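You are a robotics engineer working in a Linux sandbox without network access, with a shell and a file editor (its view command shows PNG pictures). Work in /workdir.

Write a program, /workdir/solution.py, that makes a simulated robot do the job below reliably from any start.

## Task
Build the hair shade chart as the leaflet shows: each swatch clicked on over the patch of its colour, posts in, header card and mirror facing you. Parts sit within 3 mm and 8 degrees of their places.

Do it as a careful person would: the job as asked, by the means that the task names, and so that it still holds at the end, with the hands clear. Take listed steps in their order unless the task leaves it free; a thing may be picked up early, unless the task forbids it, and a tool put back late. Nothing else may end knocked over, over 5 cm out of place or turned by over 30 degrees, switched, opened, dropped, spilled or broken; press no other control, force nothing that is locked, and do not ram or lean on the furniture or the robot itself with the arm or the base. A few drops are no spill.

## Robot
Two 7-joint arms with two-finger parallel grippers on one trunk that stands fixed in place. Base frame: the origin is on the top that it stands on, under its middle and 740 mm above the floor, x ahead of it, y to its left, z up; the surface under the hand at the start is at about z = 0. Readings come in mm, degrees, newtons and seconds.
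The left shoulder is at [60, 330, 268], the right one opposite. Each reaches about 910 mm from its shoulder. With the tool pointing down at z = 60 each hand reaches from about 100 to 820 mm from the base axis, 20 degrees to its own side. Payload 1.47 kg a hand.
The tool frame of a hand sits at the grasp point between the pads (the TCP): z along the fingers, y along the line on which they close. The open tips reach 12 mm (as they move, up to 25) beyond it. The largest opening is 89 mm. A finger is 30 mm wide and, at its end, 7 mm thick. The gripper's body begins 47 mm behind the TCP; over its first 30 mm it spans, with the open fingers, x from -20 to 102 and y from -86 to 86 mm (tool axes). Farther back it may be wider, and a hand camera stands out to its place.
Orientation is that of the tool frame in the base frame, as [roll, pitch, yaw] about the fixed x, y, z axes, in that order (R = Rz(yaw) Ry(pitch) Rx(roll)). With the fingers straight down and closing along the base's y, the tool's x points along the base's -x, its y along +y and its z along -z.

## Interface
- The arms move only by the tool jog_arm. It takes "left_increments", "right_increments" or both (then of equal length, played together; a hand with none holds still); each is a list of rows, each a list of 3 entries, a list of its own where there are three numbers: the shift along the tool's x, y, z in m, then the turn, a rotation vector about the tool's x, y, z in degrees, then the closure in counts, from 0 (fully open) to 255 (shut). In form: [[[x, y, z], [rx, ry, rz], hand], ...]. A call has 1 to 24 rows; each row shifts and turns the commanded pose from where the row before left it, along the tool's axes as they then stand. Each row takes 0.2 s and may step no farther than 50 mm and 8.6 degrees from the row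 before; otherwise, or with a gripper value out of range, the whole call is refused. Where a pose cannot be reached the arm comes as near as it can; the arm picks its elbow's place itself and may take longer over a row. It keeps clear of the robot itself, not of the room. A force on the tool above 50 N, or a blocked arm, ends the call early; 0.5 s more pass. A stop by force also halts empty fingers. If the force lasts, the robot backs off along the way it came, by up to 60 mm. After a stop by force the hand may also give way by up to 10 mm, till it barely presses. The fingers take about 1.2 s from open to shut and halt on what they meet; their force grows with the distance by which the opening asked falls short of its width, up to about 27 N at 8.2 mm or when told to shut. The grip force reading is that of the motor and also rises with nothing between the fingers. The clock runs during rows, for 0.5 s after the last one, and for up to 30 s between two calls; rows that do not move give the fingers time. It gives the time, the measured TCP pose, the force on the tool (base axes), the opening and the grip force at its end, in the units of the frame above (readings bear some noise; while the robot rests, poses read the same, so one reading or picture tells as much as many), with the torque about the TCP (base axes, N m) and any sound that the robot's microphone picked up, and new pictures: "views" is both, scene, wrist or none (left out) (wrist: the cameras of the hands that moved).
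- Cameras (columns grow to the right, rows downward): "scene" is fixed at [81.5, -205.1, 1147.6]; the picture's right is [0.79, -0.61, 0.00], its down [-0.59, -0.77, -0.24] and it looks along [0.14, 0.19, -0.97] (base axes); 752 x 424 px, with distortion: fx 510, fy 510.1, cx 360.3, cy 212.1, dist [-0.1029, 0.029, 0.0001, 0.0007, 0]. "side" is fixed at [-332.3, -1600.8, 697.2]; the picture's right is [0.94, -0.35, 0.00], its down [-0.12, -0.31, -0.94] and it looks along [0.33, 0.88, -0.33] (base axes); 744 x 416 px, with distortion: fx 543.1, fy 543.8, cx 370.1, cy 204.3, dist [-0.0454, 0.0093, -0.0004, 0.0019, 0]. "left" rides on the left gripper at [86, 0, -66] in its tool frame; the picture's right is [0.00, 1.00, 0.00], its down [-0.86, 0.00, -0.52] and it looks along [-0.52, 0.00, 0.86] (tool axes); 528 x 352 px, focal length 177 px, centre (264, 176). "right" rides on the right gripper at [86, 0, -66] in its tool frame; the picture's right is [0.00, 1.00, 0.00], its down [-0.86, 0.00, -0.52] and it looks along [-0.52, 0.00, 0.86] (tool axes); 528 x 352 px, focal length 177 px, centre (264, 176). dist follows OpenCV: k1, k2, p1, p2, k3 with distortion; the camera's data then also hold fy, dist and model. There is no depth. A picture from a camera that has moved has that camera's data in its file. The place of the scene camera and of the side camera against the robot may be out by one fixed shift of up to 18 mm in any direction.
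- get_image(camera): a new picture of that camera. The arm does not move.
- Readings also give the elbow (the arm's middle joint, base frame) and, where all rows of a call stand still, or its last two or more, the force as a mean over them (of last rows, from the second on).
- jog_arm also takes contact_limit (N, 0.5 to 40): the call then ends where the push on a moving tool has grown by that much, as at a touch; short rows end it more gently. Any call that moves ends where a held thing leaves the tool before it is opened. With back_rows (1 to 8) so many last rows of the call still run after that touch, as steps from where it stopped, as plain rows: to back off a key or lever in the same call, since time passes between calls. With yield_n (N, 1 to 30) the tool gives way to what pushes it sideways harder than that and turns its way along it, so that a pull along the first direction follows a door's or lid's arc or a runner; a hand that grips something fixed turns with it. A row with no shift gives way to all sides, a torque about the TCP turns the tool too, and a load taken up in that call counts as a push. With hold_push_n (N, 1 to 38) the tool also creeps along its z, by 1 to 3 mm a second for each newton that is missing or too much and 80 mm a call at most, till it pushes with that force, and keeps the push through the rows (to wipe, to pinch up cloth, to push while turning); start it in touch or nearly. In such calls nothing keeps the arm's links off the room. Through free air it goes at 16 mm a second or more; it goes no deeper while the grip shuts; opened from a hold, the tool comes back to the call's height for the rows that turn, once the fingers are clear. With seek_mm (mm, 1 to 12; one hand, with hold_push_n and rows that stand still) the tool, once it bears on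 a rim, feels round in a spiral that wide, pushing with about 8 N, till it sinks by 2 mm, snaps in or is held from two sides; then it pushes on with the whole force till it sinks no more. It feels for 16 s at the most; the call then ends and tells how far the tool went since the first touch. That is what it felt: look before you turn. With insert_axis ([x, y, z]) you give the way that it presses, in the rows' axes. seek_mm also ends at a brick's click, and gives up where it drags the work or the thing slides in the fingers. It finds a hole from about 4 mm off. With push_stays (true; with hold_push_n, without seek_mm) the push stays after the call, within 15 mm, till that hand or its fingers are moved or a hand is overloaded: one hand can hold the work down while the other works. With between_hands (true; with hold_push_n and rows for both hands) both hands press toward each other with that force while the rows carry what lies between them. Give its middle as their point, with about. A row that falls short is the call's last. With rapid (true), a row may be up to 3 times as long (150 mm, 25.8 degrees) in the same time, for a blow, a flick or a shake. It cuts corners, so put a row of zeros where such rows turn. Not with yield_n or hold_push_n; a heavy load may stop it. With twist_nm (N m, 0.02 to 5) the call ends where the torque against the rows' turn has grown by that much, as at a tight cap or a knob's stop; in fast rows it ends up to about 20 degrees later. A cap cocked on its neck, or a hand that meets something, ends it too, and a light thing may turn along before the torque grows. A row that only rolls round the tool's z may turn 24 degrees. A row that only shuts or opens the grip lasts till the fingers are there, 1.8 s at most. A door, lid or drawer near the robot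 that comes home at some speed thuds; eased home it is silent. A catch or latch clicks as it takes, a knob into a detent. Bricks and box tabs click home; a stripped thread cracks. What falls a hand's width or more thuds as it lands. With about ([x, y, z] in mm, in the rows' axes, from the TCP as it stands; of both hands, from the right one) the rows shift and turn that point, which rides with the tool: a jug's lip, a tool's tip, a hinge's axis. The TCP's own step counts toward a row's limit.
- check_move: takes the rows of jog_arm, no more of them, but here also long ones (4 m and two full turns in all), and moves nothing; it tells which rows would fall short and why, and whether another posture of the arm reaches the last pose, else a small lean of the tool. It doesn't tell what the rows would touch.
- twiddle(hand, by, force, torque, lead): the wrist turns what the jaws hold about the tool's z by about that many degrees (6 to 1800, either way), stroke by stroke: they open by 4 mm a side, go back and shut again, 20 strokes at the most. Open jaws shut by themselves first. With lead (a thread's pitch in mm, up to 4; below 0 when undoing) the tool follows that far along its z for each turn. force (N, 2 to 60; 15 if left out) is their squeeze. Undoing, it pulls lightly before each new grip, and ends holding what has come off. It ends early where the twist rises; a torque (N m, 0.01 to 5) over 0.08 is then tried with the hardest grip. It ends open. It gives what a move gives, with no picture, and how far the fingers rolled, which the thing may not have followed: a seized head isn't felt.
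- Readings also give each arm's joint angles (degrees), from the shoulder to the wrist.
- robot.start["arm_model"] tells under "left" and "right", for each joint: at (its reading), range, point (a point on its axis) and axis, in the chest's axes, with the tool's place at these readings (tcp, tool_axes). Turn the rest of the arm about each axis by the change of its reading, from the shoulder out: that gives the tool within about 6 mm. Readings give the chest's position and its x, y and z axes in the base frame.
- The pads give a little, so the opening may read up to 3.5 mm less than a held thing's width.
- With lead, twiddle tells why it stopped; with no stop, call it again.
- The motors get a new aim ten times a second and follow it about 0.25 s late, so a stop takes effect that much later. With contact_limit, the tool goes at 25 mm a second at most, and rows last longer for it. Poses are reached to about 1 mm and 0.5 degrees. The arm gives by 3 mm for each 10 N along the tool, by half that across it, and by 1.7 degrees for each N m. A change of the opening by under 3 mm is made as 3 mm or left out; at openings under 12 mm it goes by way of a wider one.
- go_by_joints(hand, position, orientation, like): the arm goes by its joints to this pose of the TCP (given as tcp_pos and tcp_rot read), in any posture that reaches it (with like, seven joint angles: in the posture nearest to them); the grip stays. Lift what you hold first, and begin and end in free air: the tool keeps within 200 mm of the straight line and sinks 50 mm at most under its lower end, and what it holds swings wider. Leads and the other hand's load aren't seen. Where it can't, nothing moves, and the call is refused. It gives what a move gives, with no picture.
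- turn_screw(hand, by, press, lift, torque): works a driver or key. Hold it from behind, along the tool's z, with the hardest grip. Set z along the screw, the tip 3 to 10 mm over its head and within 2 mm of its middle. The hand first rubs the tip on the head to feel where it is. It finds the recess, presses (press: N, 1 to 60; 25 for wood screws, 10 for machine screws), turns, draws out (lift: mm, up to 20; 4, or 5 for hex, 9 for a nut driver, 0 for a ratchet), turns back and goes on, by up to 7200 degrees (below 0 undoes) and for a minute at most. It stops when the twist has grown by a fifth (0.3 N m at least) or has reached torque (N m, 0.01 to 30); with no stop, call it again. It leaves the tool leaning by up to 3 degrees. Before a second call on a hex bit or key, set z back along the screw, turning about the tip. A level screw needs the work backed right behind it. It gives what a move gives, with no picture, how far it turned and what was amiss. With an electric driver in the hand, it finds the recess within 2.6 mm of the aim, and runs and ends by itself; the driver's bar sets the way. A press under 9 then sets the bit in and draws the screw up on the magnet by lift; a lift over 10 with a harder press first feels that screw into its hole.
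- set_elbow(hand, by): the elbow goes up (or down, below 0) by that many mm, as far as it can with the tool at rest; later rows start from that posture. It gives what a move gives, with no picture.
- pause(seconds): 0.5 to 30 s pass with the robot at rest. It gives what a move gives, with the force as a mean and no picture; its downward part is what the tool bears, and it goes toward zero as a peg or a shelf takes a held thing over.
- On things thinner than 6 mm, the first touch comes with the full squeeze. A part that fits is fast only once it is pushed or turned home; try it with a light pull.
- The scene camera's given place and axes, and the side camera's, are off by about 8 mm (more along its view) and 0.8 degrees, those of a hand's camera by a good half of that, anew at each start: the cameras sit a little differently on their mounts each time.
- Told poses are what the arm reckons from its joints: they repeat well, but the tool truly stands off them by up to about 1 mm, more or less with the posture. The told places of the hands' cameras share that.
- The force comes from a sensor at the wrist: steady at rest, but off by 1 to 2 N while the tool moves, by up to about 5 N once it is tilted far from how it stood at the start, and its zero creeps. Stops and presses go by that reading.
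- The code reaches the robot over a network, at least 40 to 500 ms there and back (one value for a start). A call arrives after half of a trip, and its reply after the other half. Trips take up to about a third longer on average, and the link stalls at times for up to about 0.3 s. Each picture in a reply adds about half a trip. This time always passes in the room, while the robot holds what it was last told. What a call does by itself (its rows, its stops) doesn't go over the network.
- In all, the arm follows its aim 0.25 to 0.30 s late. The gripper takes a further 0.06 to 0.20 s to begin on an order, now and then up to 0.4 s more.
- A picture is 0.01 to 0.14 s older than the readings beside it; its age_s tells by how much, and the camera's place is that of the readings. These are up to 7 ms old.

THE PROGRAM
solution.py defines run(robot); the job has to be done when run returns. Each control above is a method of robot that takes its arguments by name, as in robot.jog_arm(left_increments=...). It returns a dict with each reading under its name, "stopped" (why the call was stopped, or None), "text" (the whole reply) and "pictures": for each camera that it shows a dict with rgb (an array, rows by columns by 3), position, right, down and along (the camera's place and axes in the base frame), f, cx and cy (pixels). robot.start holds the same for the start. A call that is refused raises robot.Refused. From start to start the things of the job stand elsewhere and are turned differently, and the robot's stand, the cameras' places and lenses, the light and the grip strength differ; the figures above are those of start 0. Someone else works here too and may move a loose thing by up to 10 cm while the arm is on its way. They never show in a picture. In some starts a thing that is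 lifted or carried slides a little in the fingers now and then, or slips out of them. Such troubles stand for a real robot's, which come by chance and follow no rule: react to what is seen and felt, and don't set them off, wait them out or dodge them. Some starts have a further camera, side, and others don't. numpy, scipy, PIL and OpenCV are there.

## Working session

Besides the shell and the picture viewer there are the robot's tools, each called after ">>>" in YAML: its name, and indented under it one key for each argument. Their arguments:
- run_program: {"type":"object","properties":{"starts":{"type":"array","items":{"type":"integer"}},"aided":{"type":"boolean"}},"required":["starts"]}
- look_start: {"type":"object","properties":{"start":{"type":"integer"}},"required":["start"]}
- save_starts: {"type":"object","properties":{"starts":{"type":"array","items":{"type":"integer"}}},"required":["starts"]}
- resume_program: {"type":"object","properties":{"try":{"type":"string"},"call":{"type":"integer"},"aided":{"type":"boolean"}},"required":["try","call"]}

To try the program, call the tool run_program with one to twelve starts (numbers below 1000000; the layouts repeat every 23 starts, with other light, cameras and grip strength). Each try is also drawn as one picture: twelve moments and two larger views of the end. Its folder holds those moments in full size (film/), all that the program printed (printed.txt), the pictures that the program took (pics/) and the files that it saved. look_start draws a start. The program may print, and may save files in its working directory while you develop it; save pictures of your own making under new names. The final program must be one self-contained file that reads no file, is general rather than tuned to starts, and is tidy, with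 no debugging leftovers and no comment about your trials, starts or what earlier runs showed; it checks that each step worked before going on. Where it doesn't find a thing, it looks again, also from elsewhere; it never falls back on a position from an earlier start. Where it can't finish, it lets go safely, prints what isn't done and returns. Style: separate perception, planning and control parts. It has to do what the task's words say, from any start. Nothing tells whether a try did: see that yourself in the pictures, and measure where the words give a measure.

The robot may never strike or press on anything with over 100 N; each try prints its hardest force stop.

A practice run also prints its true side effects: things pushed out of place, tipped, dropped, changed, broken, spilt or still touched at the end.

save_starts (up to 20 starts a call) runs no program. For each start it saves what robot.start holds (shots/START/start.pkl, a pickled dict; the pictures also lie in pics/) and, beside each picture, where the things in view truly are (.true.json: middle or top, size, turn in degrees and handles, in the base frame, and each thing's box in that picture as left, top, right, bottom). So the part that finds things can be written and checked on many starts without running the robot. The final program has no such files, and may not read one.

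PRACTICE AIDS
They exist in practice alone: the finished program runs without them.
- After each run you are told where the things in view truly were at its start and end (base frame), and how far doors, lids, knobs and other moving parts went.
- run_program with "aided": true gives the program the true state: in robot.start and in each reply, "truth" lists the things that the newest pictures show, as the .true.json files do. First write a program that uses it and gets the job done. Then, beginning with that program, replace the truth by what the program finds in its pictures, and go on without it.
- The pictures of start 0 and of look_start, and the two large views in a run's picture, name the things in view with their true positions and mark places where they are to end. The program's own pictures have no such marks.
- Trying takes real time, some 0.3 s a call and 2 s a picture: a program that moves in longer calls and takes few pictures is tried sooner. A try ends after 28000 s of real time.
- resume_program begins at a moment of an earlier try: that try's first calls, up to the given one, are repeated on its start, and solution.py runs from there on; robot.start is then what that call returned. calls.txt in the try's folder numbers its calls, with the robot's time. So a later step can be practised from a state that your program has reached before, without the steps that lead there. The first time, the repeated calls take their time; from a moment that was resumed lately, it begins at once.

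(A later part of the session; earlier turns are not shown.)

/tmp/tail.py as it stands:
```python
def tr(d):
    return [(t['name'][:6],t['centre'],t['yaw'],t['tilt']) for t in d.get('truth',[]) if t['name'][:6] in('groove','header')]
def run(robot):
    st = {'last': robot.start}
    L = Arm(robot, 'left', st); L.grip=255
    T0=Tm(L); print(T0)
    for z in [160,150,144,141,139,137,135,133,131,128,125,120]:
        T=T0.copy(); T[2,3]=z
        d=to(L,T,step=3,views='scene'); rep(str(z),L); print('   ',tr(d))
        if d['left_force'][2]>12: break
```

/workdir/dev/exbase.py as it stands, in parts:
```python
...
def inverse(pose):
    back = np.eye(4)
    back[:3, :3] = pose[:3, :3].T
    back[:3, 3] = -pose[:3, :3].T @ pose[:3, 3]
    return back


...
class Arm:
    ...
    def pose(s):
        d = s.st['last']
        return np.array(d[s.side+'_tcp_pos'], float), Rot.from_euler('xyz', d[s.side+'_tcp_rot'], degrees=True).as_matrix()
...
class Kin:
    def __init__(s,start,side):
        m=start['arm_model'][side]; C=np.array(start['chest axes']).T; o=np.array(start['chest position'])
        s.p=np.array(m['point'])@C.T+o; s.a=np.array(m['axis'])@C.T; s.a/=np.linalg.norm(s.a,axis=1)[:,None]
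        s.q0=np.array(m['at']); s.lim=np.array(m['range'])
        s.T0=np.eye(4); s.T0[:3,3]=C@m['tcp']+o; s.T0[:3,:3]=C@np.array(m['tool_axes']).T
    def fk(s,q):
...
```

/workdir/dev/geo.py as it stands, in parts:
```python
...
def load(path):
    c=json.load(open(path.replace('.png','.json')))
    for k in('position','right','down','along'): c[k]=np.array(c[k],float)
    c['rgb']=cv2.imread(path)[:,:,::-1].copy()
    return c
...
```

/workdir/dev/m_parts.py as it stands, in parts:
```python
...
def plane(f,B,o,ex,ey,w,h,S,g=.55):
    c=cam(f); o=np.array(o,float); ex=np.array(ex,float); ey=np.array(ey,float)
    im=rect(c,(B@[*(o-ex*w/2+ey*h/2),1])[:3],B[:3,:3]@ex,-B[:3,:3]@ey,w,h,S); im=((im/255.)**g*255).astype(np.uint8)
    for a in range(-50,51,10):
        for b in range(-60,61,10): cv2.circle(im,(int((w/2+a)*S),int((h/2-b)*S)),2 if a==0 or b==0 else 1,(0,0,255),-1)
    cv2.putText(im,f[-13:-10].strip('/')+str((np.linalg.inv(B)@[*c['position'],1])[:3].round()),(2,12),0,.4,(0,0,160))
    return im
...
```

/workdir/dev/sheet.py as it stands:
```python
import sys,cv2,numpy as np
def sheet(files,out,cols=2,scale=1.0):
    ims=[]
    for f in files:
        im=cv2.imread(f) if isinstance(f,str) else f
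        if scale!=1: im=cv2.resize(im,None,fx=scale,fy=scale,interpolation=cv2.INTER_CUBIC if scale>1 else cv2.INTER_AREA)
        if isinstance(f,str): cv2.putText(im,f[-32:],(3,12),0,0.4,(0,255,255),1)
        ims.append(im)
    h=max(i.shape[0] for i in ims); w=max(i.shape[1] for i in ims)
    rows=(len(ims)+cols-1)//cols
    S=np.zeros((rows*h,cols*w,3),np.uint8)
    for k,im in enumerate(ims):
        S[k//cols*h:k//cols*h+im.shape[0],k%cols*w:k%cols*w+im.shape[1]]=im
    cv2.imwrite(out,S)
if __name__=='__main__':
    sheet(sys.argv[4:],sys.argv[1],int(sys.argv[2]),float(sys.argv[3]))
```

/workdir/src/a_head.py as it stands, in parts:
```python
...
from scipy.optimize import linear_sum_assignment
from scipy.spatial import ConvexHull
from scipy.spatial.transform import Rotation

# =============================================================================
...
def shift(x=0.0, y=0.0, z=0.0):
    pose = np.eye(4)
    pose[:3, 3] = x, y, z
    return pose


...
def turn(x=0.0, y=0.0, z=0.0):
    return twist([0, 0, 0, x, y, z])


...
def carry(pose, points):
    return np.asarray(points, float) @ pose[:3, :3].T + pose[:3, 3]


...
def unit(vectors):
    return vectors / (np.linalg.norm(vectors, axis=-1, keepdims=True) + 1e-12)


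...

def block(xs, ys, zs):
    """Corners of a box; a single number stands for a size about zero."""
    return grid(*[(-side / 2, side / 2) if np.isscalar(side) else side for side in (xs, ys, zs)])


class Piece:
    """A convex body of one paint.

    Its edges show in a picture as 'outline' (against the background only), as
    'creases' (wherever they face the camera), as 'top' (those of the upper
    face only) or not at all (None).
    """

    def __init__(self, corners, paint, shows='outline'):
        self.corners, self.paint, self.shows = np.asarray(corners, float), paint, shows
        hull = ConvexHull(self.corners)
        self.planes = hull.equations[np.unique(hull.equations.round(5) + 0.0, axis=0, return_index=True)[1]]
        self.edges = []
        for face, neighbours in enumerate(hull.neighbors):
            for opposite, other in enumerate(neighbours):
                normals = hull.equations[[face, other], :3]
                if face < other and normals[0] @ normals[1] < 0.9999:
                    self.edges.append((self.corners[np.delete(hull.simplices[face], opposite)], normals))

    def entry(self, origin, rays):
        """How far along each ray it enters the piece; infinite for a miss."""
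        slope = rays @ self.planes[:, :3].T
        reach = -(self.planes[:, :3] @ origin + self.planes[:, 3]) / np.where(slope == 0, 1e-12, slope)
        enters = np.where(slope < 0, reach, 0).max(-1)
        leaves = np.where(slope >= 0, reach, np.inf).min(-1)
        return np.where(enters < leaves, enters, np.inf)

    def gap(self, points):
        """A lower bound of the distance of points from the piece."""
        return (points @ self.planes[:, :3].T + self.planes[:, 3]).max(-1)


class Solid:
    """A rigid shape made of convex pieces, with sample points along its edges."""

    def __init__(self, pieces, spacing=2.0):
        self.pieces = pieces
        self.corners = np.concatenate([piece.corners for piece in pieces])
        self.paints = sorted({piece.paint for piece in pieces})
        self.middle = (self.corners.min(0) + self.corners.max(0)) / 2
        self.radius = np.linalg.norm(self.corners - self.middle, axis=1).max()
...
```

View /workdir/v/a.png

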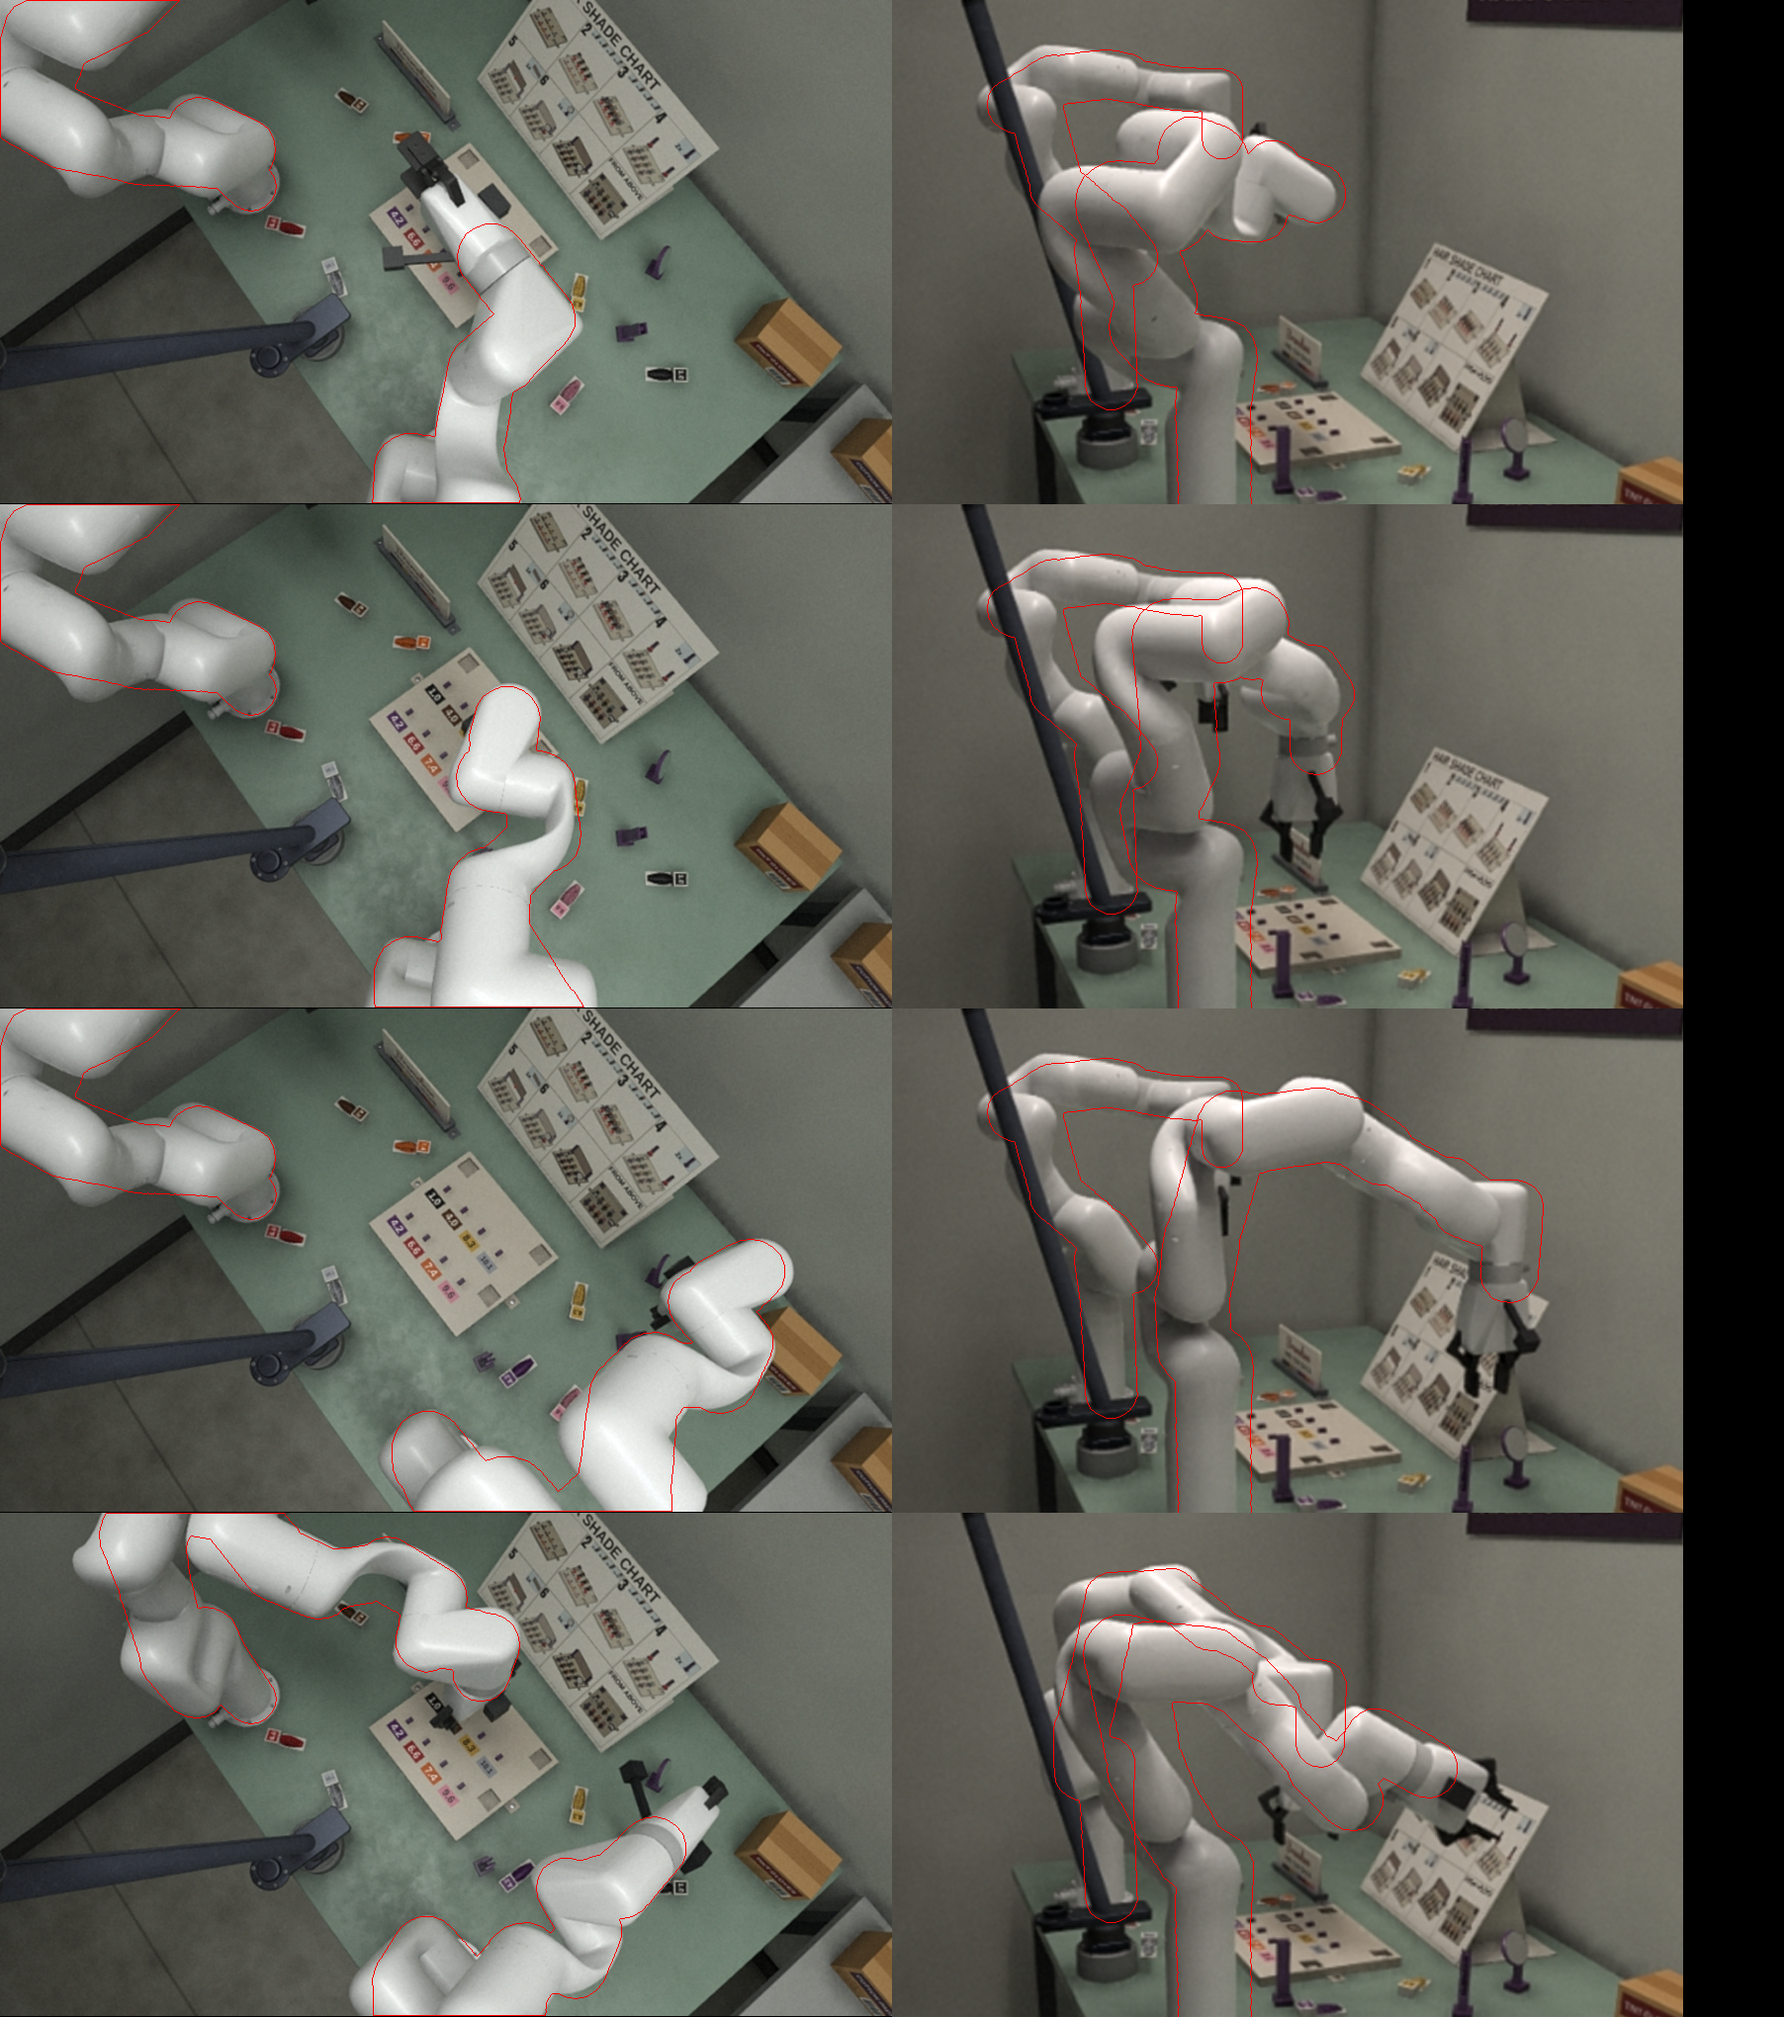

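```bash
cd /workdir && ls dev; cat dev/m_parts2.py 2>/dev/null | head -60; python - <<'E'
import json,glob,numpy as np
for s in range(23):
    th={}
    for f in glob.glob(f'shots/{s}/pics/*.true.json'):
        for t in json.load(open(f))['things']: th[t['name']+str(t['centre'])]=t
    c=[t for t in th.values() if t['name']=='header card']; l=[t for t in th.values() if t['name']=='leaflet']
    print(s,len(th),[(t['centre'],t['yaw'],t['tilt']) for t in c],[(t['centre'],t['yaw']) for t in l],[t['name'] for t in th.values() if not any(k in t['name'] for k in('swatch','post','card','mirror','leaflet'))])
E
```

```text
ba.py
base0.py
board.pkl
cal0.pkl
ex.py
ex2.py
exbase.py
geo.py
kin0.py
m_arm.py
m_board.py
m_board2.py
m_parts.py
m_parts2.py
m_parts3.py
sheet.py
import sys; sys.path.insert(0,'../src')
from a_head import *
import ba, glob
from m_parts import cam
from scipy.optimize import least_squares
from sheet import sheet
def shape_fit(build,par,free,fs,radii=(4,3,2,1.5,1.2),perview=0):
    cs=[cam(f) for f in fs]; Ts=[ba.camT(c) for c in cs]
    x=np.array([par[k] for k in free],float)
    def geo(x):
        p=dict(par); p.update(zip(free,x)); return build(p),flat(p['X'],p['Y'],p['A']),p
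    for r in radii:
        S,B,p=geo(x); rows=[];rhs=[];out=[]
        # corner sensitivities
        dC=[]
        for i in range(len(x)):
            y=x.copy(); y[i]+=.05; S2,B2,_=geo(y); dC.append([(carry(B2,b.corners)-carry(B,a.corners))/.05 for a,b in zip(S.pieces,S2.pieces)])
        for vi,(c,T) in enumerate(zip(cs,Ts)):
            P,D=S.seen_edges(carry(inverse(B),T[:3,3])); W=carry(B,P)
            q,n,ok=ba.measure(c,T,W,D@B[:3,:3].T,r,8); out.append((c,T,W,ok))
            for k in np.where(ok)[0]:
                best=None
                for pi,pc in enumerate(S.pieces):
                    if not pc.shows: continue
                    for (a,b),_ in pc.edges:
                        t=(P[k]-a)@(b-a)/((b-a)@(b-a))
                        if 0<=t<=1 and np.linalg.norm(a+t*(b-a)-P[k])<1e-3:
                            best=(pi,np.argmin(np.linalg.norm(pc.corners-a,axis=1)),np.argmin(np.linalg.norm(pc.corners-b,axis=1)),t); break
                    if best: break
                pi,ia,ib,t=best; dP=np.array([d[pi][ia]*(1-t)+d[pi][ib]*t for d in dC]); u=ba.pr(c,T,W[k])
                ex=np.zeros(2*len(cs)); ex[2*vi:2*vi+2]=(ba.pr(c,T,W[k]+np.eye(3)[:2]*.01)-u)@n[k]/.01
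                rows.append(np.r_[(ba.pr(c,T,W[k]+dP*.01)-u)@n[k]/.01,ex]); rhs.append((q[k]-u)@n[k])
        J=np.array(rows); e=np.array(rhs); d=np.zeros(J.shape[1]); reg=np.diag(np.r_[np.full(len(x),.02),np.full(2*len(cs),2.)])
        for _ in range(8):
            w=1/(1+((e-J@d)/max(.25,r/5))**2); d=np.linalg.solve(J.T@(J*w[:,None])+reg,J.T@(w*e))
        x=x+d[:len(x)]
    print('n',len(e),'mad',np.median(np.abs(e-J@d)).round(2),{k:round(float(v),2) for k,v in zip(free,x)})
    return geo(x)[2],out
r6='../runs/006_start0/pics/%s_right.png'; r5='../runs/005_start0/pics/%s.png'
def post(p): return Solid([Piece(block(p['f'],p['f'],(0,p['fh'])),'p'),Piece(block(p['cx'],(-p['cy']/2,-3),(10,p['h'])),'p'),Piece(block(p['cx'],(3,p['cy']/2),(10,p['h'])),'p'),Piece(block(6,7,(10,p['h'])),'p',None)])
def mirror(p):
    th=np.radians(np.arange(0,360,10)); ring=np.c_[np.cos(th)*p['r'],np.zeros(36),np.sin(th)*p['r']]
    disc=carry(shift(0,p['dy'],p['dz'])@turn(x=-p['t']),np.r_[ring+[0,p['k']/2,0],ring-[0,p['k']/2,0]])
    return Solid([Piece(block(p['f'],p['f'],(0,p['fh'])),'p'),Piece(block(p['sx'],(p['s0'],p['s1']),(10,45)),'p'),Piece(disc,'p')])
def swatch(p):
    return Solid([Piece(block(p['w'],p['l'],(0,p['h'])),'w','creases'),Piece(block(p['lw'],p['ll'],(p['h']-1,p['h']+.05)),'l','top'),Piece(block(p['pw'],(-p['pl'],0),(0,p['ph'])),'w','top')])
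ims=[]
p=dict(X=461,Y=-350,A=-124,f=30,fh=12,cx=20,cy=16,h=104); p,o=shape_fit(post,p,list(p),[r6%n for n in '079 082 084 086 089 091 093 096'.split()]); ims+=[ba.draw(*o[k],S=3) for k in(4,5)]
p=dict(X=591,Y=-294,A=21,f=30,fh=12,sx=12,s0=-4,s1=4,r=29,dy=12,dz=66,t=22,k=7); p,o=shape_fit(mirror,p,list(p),[r6%n for n in '101 103 105 108 110'.split()]+[r5%(n+'_right') for n in '085 086 087 088'.split()],radii=(6,5,4,3,2,1.5,1.2)); ims+=[ba.draw(*o[k],S=3) for k in(1,3,7)]
a=np.radians(-46); p=dict(X=377+24.5*np.cos(a),Y=209+24.5*np.sin(a),A=-136,w=26,l=26,h=18,lw=22,ll=22,pw=22,pl=62,ph=2); p,o=shape_fit(swatch,p,list(p),[r5%(n+'_left') for n in '014 015 022 024 026 027 029 004'.split()],radii=(2,2,1.5,1.2,1)); ims+=[ba.draw(*o[k],S=3) for k in(1,3,6)]
sheet(ims,'../v/a.png',4)
0 14 [([465.0, 310.0, 47.0], -90.0, 0)] [([652.0, 20.0, 133.0], -93.0)] ['sealed tint gloves carton']
1 14 [([465.0, 310.0, 47.0], -90.0, 0)] [([646.0, -108.0, 133.0], -89.0)] ['sealed tint gloves carton']
2 13 [([689.0, 315.0, 47.0], -135.0, 0)] [([615.0, -1.0, 133.0], -134.0)] []
3 14 [([415.0, 310.0, 47.0], -90.0, 0)] [([615.0, -3.0, 133.0], -90.0)] ['sealed tint gloves carton']
4 14 [([465.0, 410.0, 47.0], -90.0, 0)] [([650.0, -15.0, 133.0], -94.0)] ['sealed tint gloves carton']
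5 13 [([689.0, 315.0, 47.0], -135.0, 0)] [([536.0, -33.0, 133.0], -132.0)] []
6 13 [([465.0, 310.0, 47.0], -90.0, 0)] [([665.0, -92.0, 133.0], -89.0)] []
7 14 [([415.0, 310.0, 47.0], -90.0, 0)] [([545.0, -46.0, 133.0], -103.0)] ['sealed tint gloves carton']
8 14 [([465.0, 410.0, 47.0], -90.0, 0)] [([651.0, 35.0, 133.0], -92.0)] ['sealed tint gloves carton']
9 14 [([415.0, 460.0, 47.0], -90.0, 0)] [([582.0, 37.0, 133.0], -97.0)] ['sealed tint gloves carton']
10 14 [([465.0, 360.0, 47.0], -90.0, 0)] [([657.0, 54.0, 133.0], -89.0)] ['sealed tint gloves carton']
11 13 [([465.0, 510.0, 47.0], -90.0, 0)] [([615.0, 225.0, 133.0], -92.0)] []
12 12 [([415.0, 460.0, 47.0], -90.0, 0)] [([593.0, 164.0, 133.0], -84.0)] []
13 12 [([465.0, 410.0, 47.0], -90.0, 0)] [([652.0, 8.0, 133.0], -87.0)] []
14 14 [([465.0, 410.0, 47.0], -90.0, 0)] [([641.0, 26.0, 133.0], -83.0)] ['sealed tint gloves carton']
15 14 [([465.0, 410.0, 47.0], -90.0, 0)] [([652.0, 102.0, 133.0], -92.0)] ['sealed tint gloves carton']
16 14 [([465.0, 310.0, 47.0], -90.0, 0)] [([596.0, -66.0, 133.0], -94.0)] ['sealed tint gloves carton']
17 14 [([465.0, 310.0, 47.0], -90.0, 0)] [([627.0, -40.0, 133.0], -81.0)] ['sealed tint gloves carton']
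18 14 [([465.0, 410.0, 47.0], -90.0, 0)] [([651.0, -30.0, 133.0], -93.0)] ['sealed tint gloves carton']
19 14 [([465.0, 310.0, 47.0], -90.0, 0)] [([648.0, -51.0, 133.0], -91.0)] ['sealed tint gloves carton']
20 14 [([365.0, 310.0, 47.0], -90.0, 0)] [([517.0, -91.0, 133.0], -102.0)] ['sealed tint gloves carton']
21 14 [([465.0, 410.0, 47.0], -90.0, 0)] [([668.0, 75.0, 133.0], -90.0)] ['sealed tint gloves carton']
22 14 [([415.0, 460.0, 47.0], -90.0, 0)] [([591.0, 32.0, 133.0], -94.0)] ['sealed tint gloves carton']
```

```bash
cd /workdir && python - <<'E'
s=open('src/a_head.py').read()
a=s.index('class Piece:')
s=s[:a]+'''class Piece:
    """A convex body.

    Its edges show in a picture as 'outline' (against the background only), as
    'creases' (wherever they face the camera), as 'top' (those of the upper
    face only) or not at all (None).
    """

    def __init__(self, corners, shows='outline'):
        self.corners, self.shows = np.asarray(corners, float), shows
        self.low, self.high = self.corners.min(0), self.corners.max(0)
        hull = ConvexHull(self.corners)
        self.planes = hull.equations[np.unique(hull.equations.round(5) + 0.0, axis=0, return_index=True)[1]]
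        self.edges = []
        for face, neighbours in enumerate(hull.neighbors):
            for opposite, other in enumerate(neighbours):
                normals = hull.equations[[face, other], :3]
                if face < other and normals[0] @ normals[1] < 0.9999:
                    self.edges.append((self.corners[np.delete(hull.simplices[face], opposite)], normals))

    def entry(self, origin, rays):
        """How far along each ray it enters the piece; infinite for a miss."""
        slope = rays @ self.planes[:, :3].T
        reach = -(self.planes[:, :3] @ origin + self.planes[:, 3]) / np.where(slope == 0, 1e-12, slope)
        enters = np.where(slope < 0, reach, 0).max(-1)
        leaves = np.where(slope >= 0, reach, np.inf).min(-1)
        return np.where(enters < leaves, enters, np.inf)

    def gap(self, points):
        """The distance of points from the piece: exact for a box, else a lower bound."""
        by_faces = (points @ self.planes[:, :3].T + self.planes[:, 3]).max(-1)
        by_box = np.linalg.norm(points - points.clip(self.low, self.high), axis=-1)
        return np.where(by_faces > 0, np.maximum(by_faces, by_box), by_faces)


class Solid:
    """A rigid shape made of convex pieces, with sample points along its edges."""

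    def __init__(self, *pieces, spacing=2.0):
        self.pieces = pieces
        self.corners = np.concatenate([piece.corners for piece in pieces])
        self.low, self.high = self.corners.min(0), self.corners.max(0)
        self.middle = (self.low + self.high) / 2
        self.radius = np.linalg.norm(self.corners - self.middle, axis=1).max()
        samples = []
        for piece in pieces:
            for (start, end), normals in piece.edges if piece.shows else ():
                length = np.linalg.norm(end - start)
                if length < 2 or (piece.shows == 'top' and normals[:, 2].max() < 0.99):
                    continue
                count = max(1, int(length / spacing) - 1)
                for share in np.arange(1, count + 1) / (count + 1):
                    samples.append(np.r_[start + share * (end - start), (end - start) / length,
                                         normals.ravel(), piece.shows == 'outline'])
        self.samples = np.array(samples).reshape(-1, 13)

    def entry(self, origin, rays):
        return np.min([piece.entry(origin, rays) for piece in self.pieces], 0)

    def gap(self, points):
        return np.min([piece.gap(points) for piece in self.pieces], 0)

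    def seen_edges(self, eye):
        """Points and directions of the edges that show from a place in the solid's frame."""
        points, along = self.samples[:, :3], self.samples[:, 3:6]
        first, second, outline = self.samples[:, 6:9], self.samples[:, 9:12], self.samples[:, 12] > 0
        sight = unit(eye - points)
        front = np.stack([(first * sight).sum(1), (second * sight).sum(1)])
        shown = (front.max(0) > 0.05) & (~outline | (front.min(0) < 0))
        points, along, outline = points[shown], along[shown], outline[shown]
        beside = points + np.where(outline, 1.0, 0.2)[:, None] * unit(first + second)[shown]
        depth = self.entry(eye, beside - eye)
        free = np.where(outline, np.isinf(depth), depth > 0.995)
        return points[free], along[free]
'''
s=s.replace('''def block(xs, ys, zs):''','''def circle(radius, count):
    angles = np.linspace(0, 2 * np.pi, count, endpoint=False)
    return radius * np.c_[np.cos(angles), np.sin(angles)]


def block(xs, ys, zs):''')
s=s.replace("from scipy.spatial import ConvexHull\n","from scipy.spatial import ConvexHull\nfrom scipy.spatial.distance import cdist\n")
open('src/a_head.py','w').write(s)
E
cat > src/b_shapes.py <<'E'


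# =============================================================================
# Shapes
# =============================================================================

BOARD_TOP = 18.0
SOCKET_FLOOR = 6.0
PEG_HEIGHT = 8.0
PEGS = [(x, y) for y in (38, -54) for x in (-100, -46, 8, 62)]  # back row first, left to right
PATCHES = [(x, y - 30) for x, y in PEGS]
POST_SOCKETS = [(-112, 100), (112, 100)]
MIRROR_SOCKET = (113.3, -27)
POST_HEIGHT = 104.0
GROOVE_FLOOR = 24.0
DISC = shift(0, 9.7, 67) @ turn(x=-28)  # the mirror's disc in the mirror's frame


def mark(centre, width, depth, level):
    """A rectangle drawn on a level face."""
    return Piece(block(width, depth, (level - 1, level + 0.05)) + [*centre, 0], 'top')


def hair():
    sections = ((-13, 8, 4), (-30, 11.5, 6), (-43, 10, 5), (-58, 5.5, 3))
    return Piece([(x * wide, y, 8 + z * high) for y, wide, high in sections for x, z in circle(1, 8)], None)


def disc():
    return Piece(carry(DISC, [(x, y, z) for y in (-3, 3) for x, z in circle(29, 36)]))


SWATCH = Solid(Piece(block(26, 26, (0, 18)), 'creases'), mark((0, 0), 21.6, 21.6, 18),
               Piece(block(26, (-62, -13), (0, 3)), 'top'), hair())
POST = Solid(Piece(block(29.6, 29.6, (0, 12))), Piece(block(20, (-8, -3), (10, POST_HEIGHT))),
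             Piece(block(20, (3, 8), (10, POST_HEIGHT))), Piece(block(6, 7, (10, POST_HEIGHT)), None))
MIRROR = Solid(Piece(block(29.6, 29.6, (0, 12))), Piece(block(14, 9, (10, 45))), disc())
CARD = Solid(Piece(block(216, 5, (0, 85)), 'creases'), spacing=4)
RACK = Solid(Piece(block(232, 28, (0, 16))), Piece(block(276, 24, (0, 2))), spacing=4)
LEAFLET = Solid(Piece([(x, y, z) for x in (-210, 210) for y, z in ((0, 5.5), (150, 265), (3, 0), (153, 262))]),
                Piece([(x, y, z) for x in (-190, 190) for y, z in ((10, 0), (150, 250), (193, 0))], None), spacing=8)
BOARD = Solid(Piece(block(276, 250, (0, BOARD_TOP)), 'top'),
              *[mark(patch, 42, 22, BOARD_TOP) for patch in PATCHES],
              *[mark(socket, 33, 33, BOARD_TOP) for socket in POST_SOCKETS + [MIRROR_SOCKET]],
              *[Piece(block(8, 14, (BOARD_TOP, BOARD_TOP + PEG_HEIGHT)) + [*peg, 0], None) for peg in PEGS],
              spacing=4)

# The right arm stretched upright, from its foot: link, two ends and radius of each capsule.
ARM_CAPSULES = (
    (0, (0, 0, 0), (0, 0, 0), 64), (0, (-70, 0, 20), (-70, 0, 20), 25), (0, (0, 0, 50), (0, 0, 210), 50),
    (1, (0, -5, 268), (0, -5, 268), 52),
    (2, (0, 72, 268), (0, 60, 340), 50), (2, (0, 35, 380), (0, 0, 430), 50),
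    (3, (15, 0, 470), (35, 0, 515), 50),
    (4, (52, 15, 561), (52, -60, 561), 55), (4, (0, -55, 630), (-25, 0, 700), 46),
    (5, (-25, 0, 750), (-25, -50, 850), 42), (5, (-25, -50, 903), (-25, -50, 903), 42),
    (6, (-25, 0, 903), (-101, 0, 908), 42), (6, (-101, 0, 945), (-101, 0, 980), 42))
MAST_CAPSULES = (((0, 0, 15), (0, 0, 15), 48), ((-65, 0, 75), (25, 0, 75), 33), ((-10, 0, 120), (-280, 0, 900), 28))


def beads(start, end, radius):
    """Spheres (x, y, z, radius) that fill a capsule."""
    count = int(np.ceil(np.linalg.norm(np.subtract(end, start)) / max(radius, 6))) + 1
    return np.c_[np.linspace(start, end, count), np.full(count, radius)]


def finger_tip(opening):
    """How far the fingers reach beyond the TCP."""
    return np.interp(opening, (0, 16, 26, 37, 54, 72, 89), (24.5, 25.5, 25.4, 24.7, 22.5, 18.4, 12.7))


def hand_spheres(opening):
    """Spheres (x, y, z, radius) that fill the hand, in the tool frame."""
    tip, half, knuckle = finger_tip(opening), opening / 2, 52 + 0.26 * opening
    side = [beads((-15, y, tip - 1), (15, y, tip - 1), 1) for y in (half + 1, half + 6)]
    side += [beads((x, half + 3.5, tip - 6), (x, half + 3.5, tip - 14), 3.5) for x in (-12.5, 0, 12.5)]
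    side += [beads((x, half + 5.5, tip - 22), (x, half + 5.5, tip - 44), 5.5) for x in (-10.5, 10.5)]
    side += [beads((0, half + 14, tip - 46), (0, knuckle, tip - 77), 12),
             beads((0, knuckle - 6, tip - 90), (0, 40, -100), 12),
             np.array([(0, 30, -69, 24), (0, 22, -105, 32)])]
    side = np.concatenate(side)
    middle = [(0, 0, -69, 24), (0, 0, -140, 44), (-42, 0, -99, 26), (93, 0, -78, 26), (72, 0, -100, 16), (50, 0, -118, 16)]
    return np.concatenate([side, side * [1, -1, 1, 1], middle])


def hand_pieces(opening):
    """Corners of the convex pieces of the hand that its own camera sees, in the tool frame."""
    tip, half, knuckle = finger_tip(opening), opening / 2, 52 + 0.26 * opening
    side = [block(32, (half, half + 7), (tip - 17, tip)), block(32, (half, half + 12), (tip - 50, tip - 17)),
            np.r_[block(28, (half + 2, half + 24), (tip - 50, tip - 38)), block(28, (14, knuckle + 14), (-70, -58))]]
    return side + [corners * [1, -1, 1] for corners in side] + [block(50, 112, (-80, -45))]
E
cat > dev/build.sh <<'E'
#!/bin/bash
# usage: dev/build.sh [tail.py]   -> dev/lib.py (library), solution.py (library [+ tail])
cd /workdir; cat src/[a-z]_*.py > dev/lib.py
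if [ -n "$1" ]; then cat dev/lib.py "$1" > solution.py; else cp dev/lib.py solution.py; fi
E
chmod +x dev/build.sh
```

```text
(no output)
```

```bash
cd /workdir && cat > src/c_picture.py <<'E'


# =============================================================================
# Perception
# =============================================================================

LOOK_AXES = np.array([(1 / 3, 1, 0), (1 / 3, -1, -1), (1 / 3, 0, 1)], np.float32)


def look_of(rgb):
    """Lightness and two tints (red and blue against green), all as logarithms."""
    return np.log(np.asarray(rgb, np.float32) + 8) @ LOOK_AXES


def blur(image, width):
    """A wide Gaussian blur, done on a smaller copy."""
    small = cv2.resize(image, None, fx=0.25, fy=0.25, interpolation=cv2.INTER_AREA)
    return cv2.resize(cv2.GaussianBlur(small, (0, 0), width / 4), image.shape[1::-1])


def grow(mask, pixels):
    """A mask made wider, or narrower for a negative number."""
    kernel = cv2.getStructuringElement(cv2.MORPH_ELLIPSE, (2 * abs(pixels) + 1,) * 2)
    return (cv2.dilate if pixels > 0 else cv2.erode)(mask.astype(np.uint8), kernel) > 0


def blocked(eye, rays, spheres):
    """Which of the unit rays from an eye meet one of the spheres."""
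    offsets = spheres[:, :3] - eye
    tangents = np.sqrt(np.maximum((offsets ** 2).sum(1) - spheres[:, 3] ** 2, 0))
    return (rays @ offsets.T > tangents).any(-1)


class Picture:
    """A picture with its camera, and with the parts of the robot that were in its way."""

    def __init__(self, shot, side, spheres, hand):
        self.side, self.spheres, self.hand = side, spheres, hand
        self.lens = np.array([(shot['f'], 0, shot['cx'] - 0.5), (0, shot.get('fy', shot['f']), shot['cy'] - 0.5),
                              (0, 0, 1)])
        self.rgb = np.asarray(shot['rgb'], np.float32)
        if 'dist' in shot:
            self.rgb = cv2.undistort(self.rgb, self.lens, np.array(shot['dist'], float))
        self.size = np.array(self.rgb.shape[1::-1])
        self.look = look_of(cv2.GaussianBlur(self.rgb, (0, 0), 0.7))
        self.told = shift(*shot['position'])
        self.told[:3, :3] = Rotation.from_matrix(np.c_[shot['right'], shot['down'], shot['along']]).as_matrix()
        self.foreign = None
        self.mount(np.eye(4))

    def mount(self, error):
        """Correct the told place of the camera, and mask the robot."""
        self.pose = self.told @ error
        self.eye = self.pose[:3, 3]
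        coarse = blocked(self.eye, unit(self.rays(4)), self.spheres).astype(np.uint8)
        self.hidden = grow(cv2.resize(coarse, tuple(self.size)), 4) | grow(self.cover(self.hand), 2)

    def rays(self, stride):
        """The lines of sight of every so many pixels, in the base frame."""
        columns, rows = [np.arange((stride - 1) / 2, size, stride) for size in self.size]
        pixels = np.dstack([*np.meshgrid(columns, rows), np.ones((len(rows), len(columns)))])
        return pixels @ (self.pose[:3, :3] @ np.linalg.inv(self.lens)).T

    def ground(self, stride):
        """Where those lines meet the table's plane."""
        rays = self.rays(stride)
        return self.eye[:2] - self.eye[2] * rays[..., :2] / np.minimum(rays[..., 2:], -1e-3)

    def pixels(self, seen):
        """Pixels of points that are given in the camera's frame."""
        return seen @ self.lens[:2].T / np.maximum(seen[..., 2:], 1.0)

    def project(self, points):
        return self.pixels(carry(inverse(self.pose), points))

    def sample(self, image, pixels, outside=0.0, method=cv2.INTER_LINEAR):
        """Values of an image at an array (rows, columns, 2) of pixels."""
        return cv2.remap(image, pixels.astype(np.float32), None, method, borderValue=[outside] * 3)

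    def shows(self, pixels):
        """Which pixels lie inside the picture and are not hidden by the robot."""
        inside = ((pixels > 3) & (pixels < self.size - 4)).all(-1)
        column, row = np.moveaxis(pixels.clip(0, self.size - 1).round().astype(int), -1, 0)
        return inside & ~self.hidden[row, column]

    def cover(self, pieces):
        """The mask of convex pieces that are given by their corners."""
        mask = np.zeros(self.rgb.shape[:2], np.uint8)
        for corners in pieces:
            seen = carry(inverse(self.pose), corners)
            front, behind = seen[seen[:, 2] > 10], seen[seen[:, 2] <= 10]
            if len(front):
                cuts = [near + (front - near) * (10 - near[2]) / (front[:, 2:] - near[2]) for near in behind]
                outline = cv2.convexHull((self.pixels(np.concatenate([front, *cuts])) * 8).astype(np.int32))
                cv2.fillConvexPoly(mask, outline, 1, shift=3)
        return mask > 0

    def silhouette(self, solid, pose):
        return self.cover([carry(pose, piece.corners) for piece in solid.pieces])

    def commonest_tint(self, reach):
        """The tint that most of the table's plane shows ahead of the robot."""
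        ground = self.ground(1)
        near = (ground[..., 0] > 0) & (np.linalg.norm(ground, axis=-1) < reach) & ~self.hidden
        counts, reds, blues = np.histogram2d(*self.look[near][:, 1:].T, 80, [(-0.8, 0.8)] * 2)
        red, blue = np.unravel_index(cv2.GaussianBlur(counts, (0, 0), 1.5).argmax(), counts.shape)
        return np.array([reds[red], blues[blue]]) + 0.01

    def tell_table(self, tint):
        """Give each pixel a number from 0 (bare table) to 1 (something else)."""
        for width in (0.12, 0.09, 0.07, 0.07):
            bare = (np.linalg.norm(self.look[..., 1:] - tint, axis=-1) < width) & ~self.hidden
            tint = np.median(self.look[bare][:, 1:], 0) if bare.sum() > 300 else tint
        self.table = np.r_[np.median(self.look[bare][:, 0]) if bare.any() else 4.8, tint].astype(np.float32)
        for _ in range(3):
            weight = bare.astype(np.float32)[..., None]
            local = (blur(self.look * weight, 16) + 0.05 * self.table) / (blur(weight, 16)[..., None] + 0.05)
            off = self.look - local
            off[..., 0] /= np.where(off[..., 0] > 0, 0.2, 0.55)
            off[..., 1:] /= 0.08
            distance = np.linalg.norm(off, axis=-1)
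            bare = grow(distance < 1.3, -1) & ~self.hidden
        self.foreign = (distance - 1.0).clip(0, 1).astype(np.float32)

    def table_points(self):
        """Places on the largest stretches of bare table."""
        bare = grow((self.foreign < 0.2) & ~self.hidden, -4)
        count, labels, stats, _ = cv2.connectedComponentsWithStats(bare.astype(np.uint8))
        areas = stats[:, cv2.CC_STAT_AREA] * (np.arange(count) > 0)
        ground = self.ground(1)[(areas > max(1500, 0.2 * areas.max()))[labels]]
        return ground[np.linalg.norm(ground - self.eye[:2], axis=1) < 1.6 * self.eye[2]]
E
cat > src/e_planning.py <<'E'


# =============================================================================
# Planning
# =============================================================================

CAMERA_MOUNT = shift(86, 0, -66) @ turn(y=-31.1) @ turn(z=90)  # the hand's camera in the tool frame
DOWN = turn(y=180)  # fingers down, closing along y
OPEN = 88.8
ELBOWS = (0, -35, 35, -70, 70)  # angles of the third joint that are tried
MAST = np.concatenate([beads(*capsule) for capsule in MAST_CAPSULES])


class Arm:
    """The joints and the body of one arm.  Postures are given as rows of seven angles."""

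    def __init__(self, side, start):
        model = start['arm_model'][side]
        chest = shift(*start['chest position'])
        chest[:3, :3] = np.array(start['chest axes']).T
        self.side, self.rest, self.limits = side, np.array(model['at']), np.array(model['range'])
        self.points, self.axes = carry(chest, model['point']), unit(np.array(model['axis']) @ chest[:3, :3].T)
        self.tcp = shift(*model['tcp'])
        self.tcp[:3, :3] = Rotation.from_matrix(np.array(model['tool_axes']).T).as_matrix()
        self.tcp = chest @ self.tcp
        self.spins = np.zeros((7, 4, 4))
        for spin, point, axis in zip(self.spins, self.points, self.axes):
            spin[:3, :3] = np.cross(np.eye(3), axis)
            spin[:3, 3] = np.cross(point, axis)
        self.foot, self.sense = self.points[0] * [1, 1, 0], np.sign(self.axes[0, 2])
        upright = self.frames(np.zeros((1, 7)))[0]
        spheres, links = [], []
        for link, *capsule in ARM_CAPSULES:
            for *centre, radius in beads(*capsule):
                spheres.append([*carry(inverse(upright[link]), self.foot + np.multiply(centre, [1, self.sense, 1])), radius])
                links.append(link)
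        self.spheres, self.links = np.array(spheres), np.array(links)

    def frames(self, postures):
        """How each link has moved from the posture of the arm's model."""
        angles = np.radians(postures - self.rest)[..., None, None]
        steps = np.eye(4) + np.sin(angles) * self.spins + (1 - np.cos(angles)) * (self.spins @ self.spins)
        frames = [np.broadcast_to(np.eye(4), steps[:, 0].shape)]
        for joint in range(7):
            frames.append(frames[-1] @ steps[:, joint])
        return np.stack(frames, 1)

    def tool(self, postures):
        return self.frames(postures)[:, -1] @ self.tcp

    def body(self, postures, opening, load=None):
        """Centres, radii and link numbers of the spheres of the arm, the hand and its load (link 8)."""
        hand = hand_spheres(opening)
        load = np.zeros((0, 4)) if load is None else load
        carried = np.r_[hand, load]
        centres = np.r_[self.spheres[:, :3], carry(self.tcp, carried[:, :3])]
        links = np.r_[self.links, np.full(len(hand), 7), np.full(len(load), 8)]
        frames = self.frames(postures)
        moved = [centres[links == link] @ frames[:, min(link, 7), :3, :3].swapaxes(1, 2) + frames[:, min(link, 7), None, :3, 3]
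                 for link in range(9)]
        return np.concatenate(moved, 1), np.r_[self.spheres[:, 3], carried[:, 3]], links

    def seeds(self, poses, elbow):
        """Postures with the elbow up from which to search for these tool poses."""
        wrist = poses[:, :3, 3] - 250 * poses[:, :3, 2] - self.foot
        postures = np.tile([0.0, 0, 0, 110, 0, 70, 0], (len(poses), 1))
        postures[:, 0], postures[:, 2] = self.sense * np.degrees(np.arctan2(wrist[:, 1], wrist[:, 0])) - 0.7 * elbow, elbow
        across = np.einsum('nij,ni->nj', self.tool(postures)[:, :3, :3], poses[:, :3, 0])
        roll = np.sign(self.axes[6] @ self.tcp[:3, 2])
        postures[:, 6] = roll * np.degrees(np.arctan2(across[:, 1], across[:, 0]))
        return postures

    def solve(self, poses, seeds):
        """Postures for tool poses with the third joint as in the seeds, and which of them are good."""
        postures, errors = np.array(seeds, float), np.full(len(poses), np.inf)
        for _ in range(30):
            busy = np.flatnonzero(errors > 0.1)
            if not len(busy):
                break
            frames = self.frames(postures[busy])
            tool, goal = frames[:, -1] @ self.tcp, poses[busy]
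            axes = (frames[:, :7, :3, :3] @ self.axes[:, :, None])[..., 0]
            points = (frames[:, :7, :3, :3] @ self.points[:, :, None])[..., 0] + frames[:, :7, :3, 3]
            effect = np.concatenate([np.cross(axes, tool[:, None, :3, 3] - points), 250 * axes], -1)
            effect[:, 2] = 0
            miss = np.c_[goal[:, :3, 3] - tool[:, :3, 3], 125 * np.cross(tool[:, :3, :3], goal[:, :3, :3], axis=1).sum(2)]
            errors[busy] = np.linalg.norm((goal - tool)[:, :3] * [100, 100, 100, 1], axis=(1, 2))
            step = np.degrees(effect @ np.linalg.solve(effect.swapaxes(1, 2) @ effect + 100 * np.eye(6), miss[..., None]))[..., 0]
            postures[busy] += step * 25 / np.maximum(np.abs(step).max(1, keepdims=True), 25)
        postures[:, 6] = (postures[:, 6] + 180) % 360 - 180
        return postures, (errors < 1) & (self.slack(postures) > 10)

    def slack(self, postures):
        """How many degrees the nearest joint limit is away."""
        return np.minimum(postures - self.limits[:, 0], self.limits[:, 1] - postures).min(-1)
E
dev/build.sh; cat > dev/t_table.py <<'E'
import sys,pickle; sys.path.insert(0,'dev')
from lib import *
from sheet import sheet
def startpics(s):
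    st=pickle.load(open(f'shots/{s}/start.pkl','rb')); arms={k:Arm(k,st) for k in('left','right')}; out={}
    for name,shot in st['pictures'].items():
        sph=[MAST]; hand=[]
        for k,a in arms.items():
            q=np.array([st[k+'_joint angles']]); c,r,l=a.body(q,88.8); m=(l<7)|((k!=name)&(r>5)); sph.append(np.c_[c[0],r][m])
            if k==name: hand=[carry(a.tool(q)[0],p) for p in hand_pieces(88.8)]
        out[name]=Picture(shot,name,np.concatenate(sph),hand)
    return st,arms,out
def show(p,w=528):
    im=p.rgb[:,:,::-1].copy(); f=p.foreign[...,None]; im=im*(1-.5*f)+np.array([255,0,255])*.5*f; im[p.hidden]=p.rgb[:,:,::-1][p.hidden]*.7+[70,40,0]
    return cv2.resize(im.clip(0,255).astype(np.uint8),(w,int(w*im.shape[0]/im.shape[1])))[:352]
if __name__=='__main__':
  ims=[]
  for s in map(int,sys.argv[1:]):
    st,arms,P=startpics(s); t=P['scene'].commonest_tint(650)
    if s==0: print(inverse(arms['left'].tool(np.array([st['left_joint angles']]))[0])@P['left'].told,CAMERA_MOUNT)
    for k in('scene','left','right'): P[k].tell_table(t); ims.append(show(P[k]))
    print(s,t.round(2),[P[k].table.round(2) for k in('scene','left','right')])
  sheet(ims,'v/a.png',3)
E
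python dev/t_table.py 0 2 9 13 21
```

```text
[[-4.34682440e-04 -8.55915708e-01 -5.17115338e-01  8.67856706e+01]
 [ 9.99999935e-01 -2.08116386e-04 -4.96122062e-04 -5.76351055e-01]
 [ 3.17018327e-04 -5.17115437e-01  8.55915606e-01 -6.70223333e+01]
 [ 0.00000000e+00  0.00000000e+00  0.00000000e+00  1.00000000e+00]] [[ 5.24312372e-17 -8.56267085e-01 -5.16533329e-01  8.60000000e+01]
 [ 1.00000000e+00  6.12323400e-17  0.00000000e+00  0.00000000e+00]
 [ 3.16285444e-17 -5.16533329e-01  8.56267085e-01 -6.60000000e+01]
 [ 0.00000000e+00  0.00000000e+00  0.00000000e+00  1.00000000e+00]]
0 [-0.13 -0.11] [array([ 4.56, -0.02, -0.08], dtype=float32), array([ 4.46, -0.14, -0.14], dtype=float32), array([ 4.82, -0.13, -0.09], dtype=float32)]
2 [-0.09 -0.11] [array([ 4.55,  0.  , -0.09], dtype=float32), array([ 4.48, -0.13, -0.14], dtype=float32), array([ 4.76, -0.06, -0.07], dtype=float32)]
9 [-0.03 -0.17] [array([ 4.48,  0.07, -0.15], dtype=float32), array([ 4.94,  0.02, -0.07], dtype=float32), array([ 4.94, -0.02, -0.05], dtype=float32)]
13 [-0.07 -0.15] [array([ 4.71, -0.07, -0.14], dtype=float32), array([ 4.57, -0.11, -0.15], dtype=float32), array([ 4.81, -0.14, -0.14], dtype=float32)]
21 [-0.19 -0.09] [array([ 4.58, -0.16, -0.07], dtype=float32), array([ 2.32, -0.19, -0.09], dtype=float32), array([ 4.72, -0.1 , -0.14], dtype=float32)]
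```

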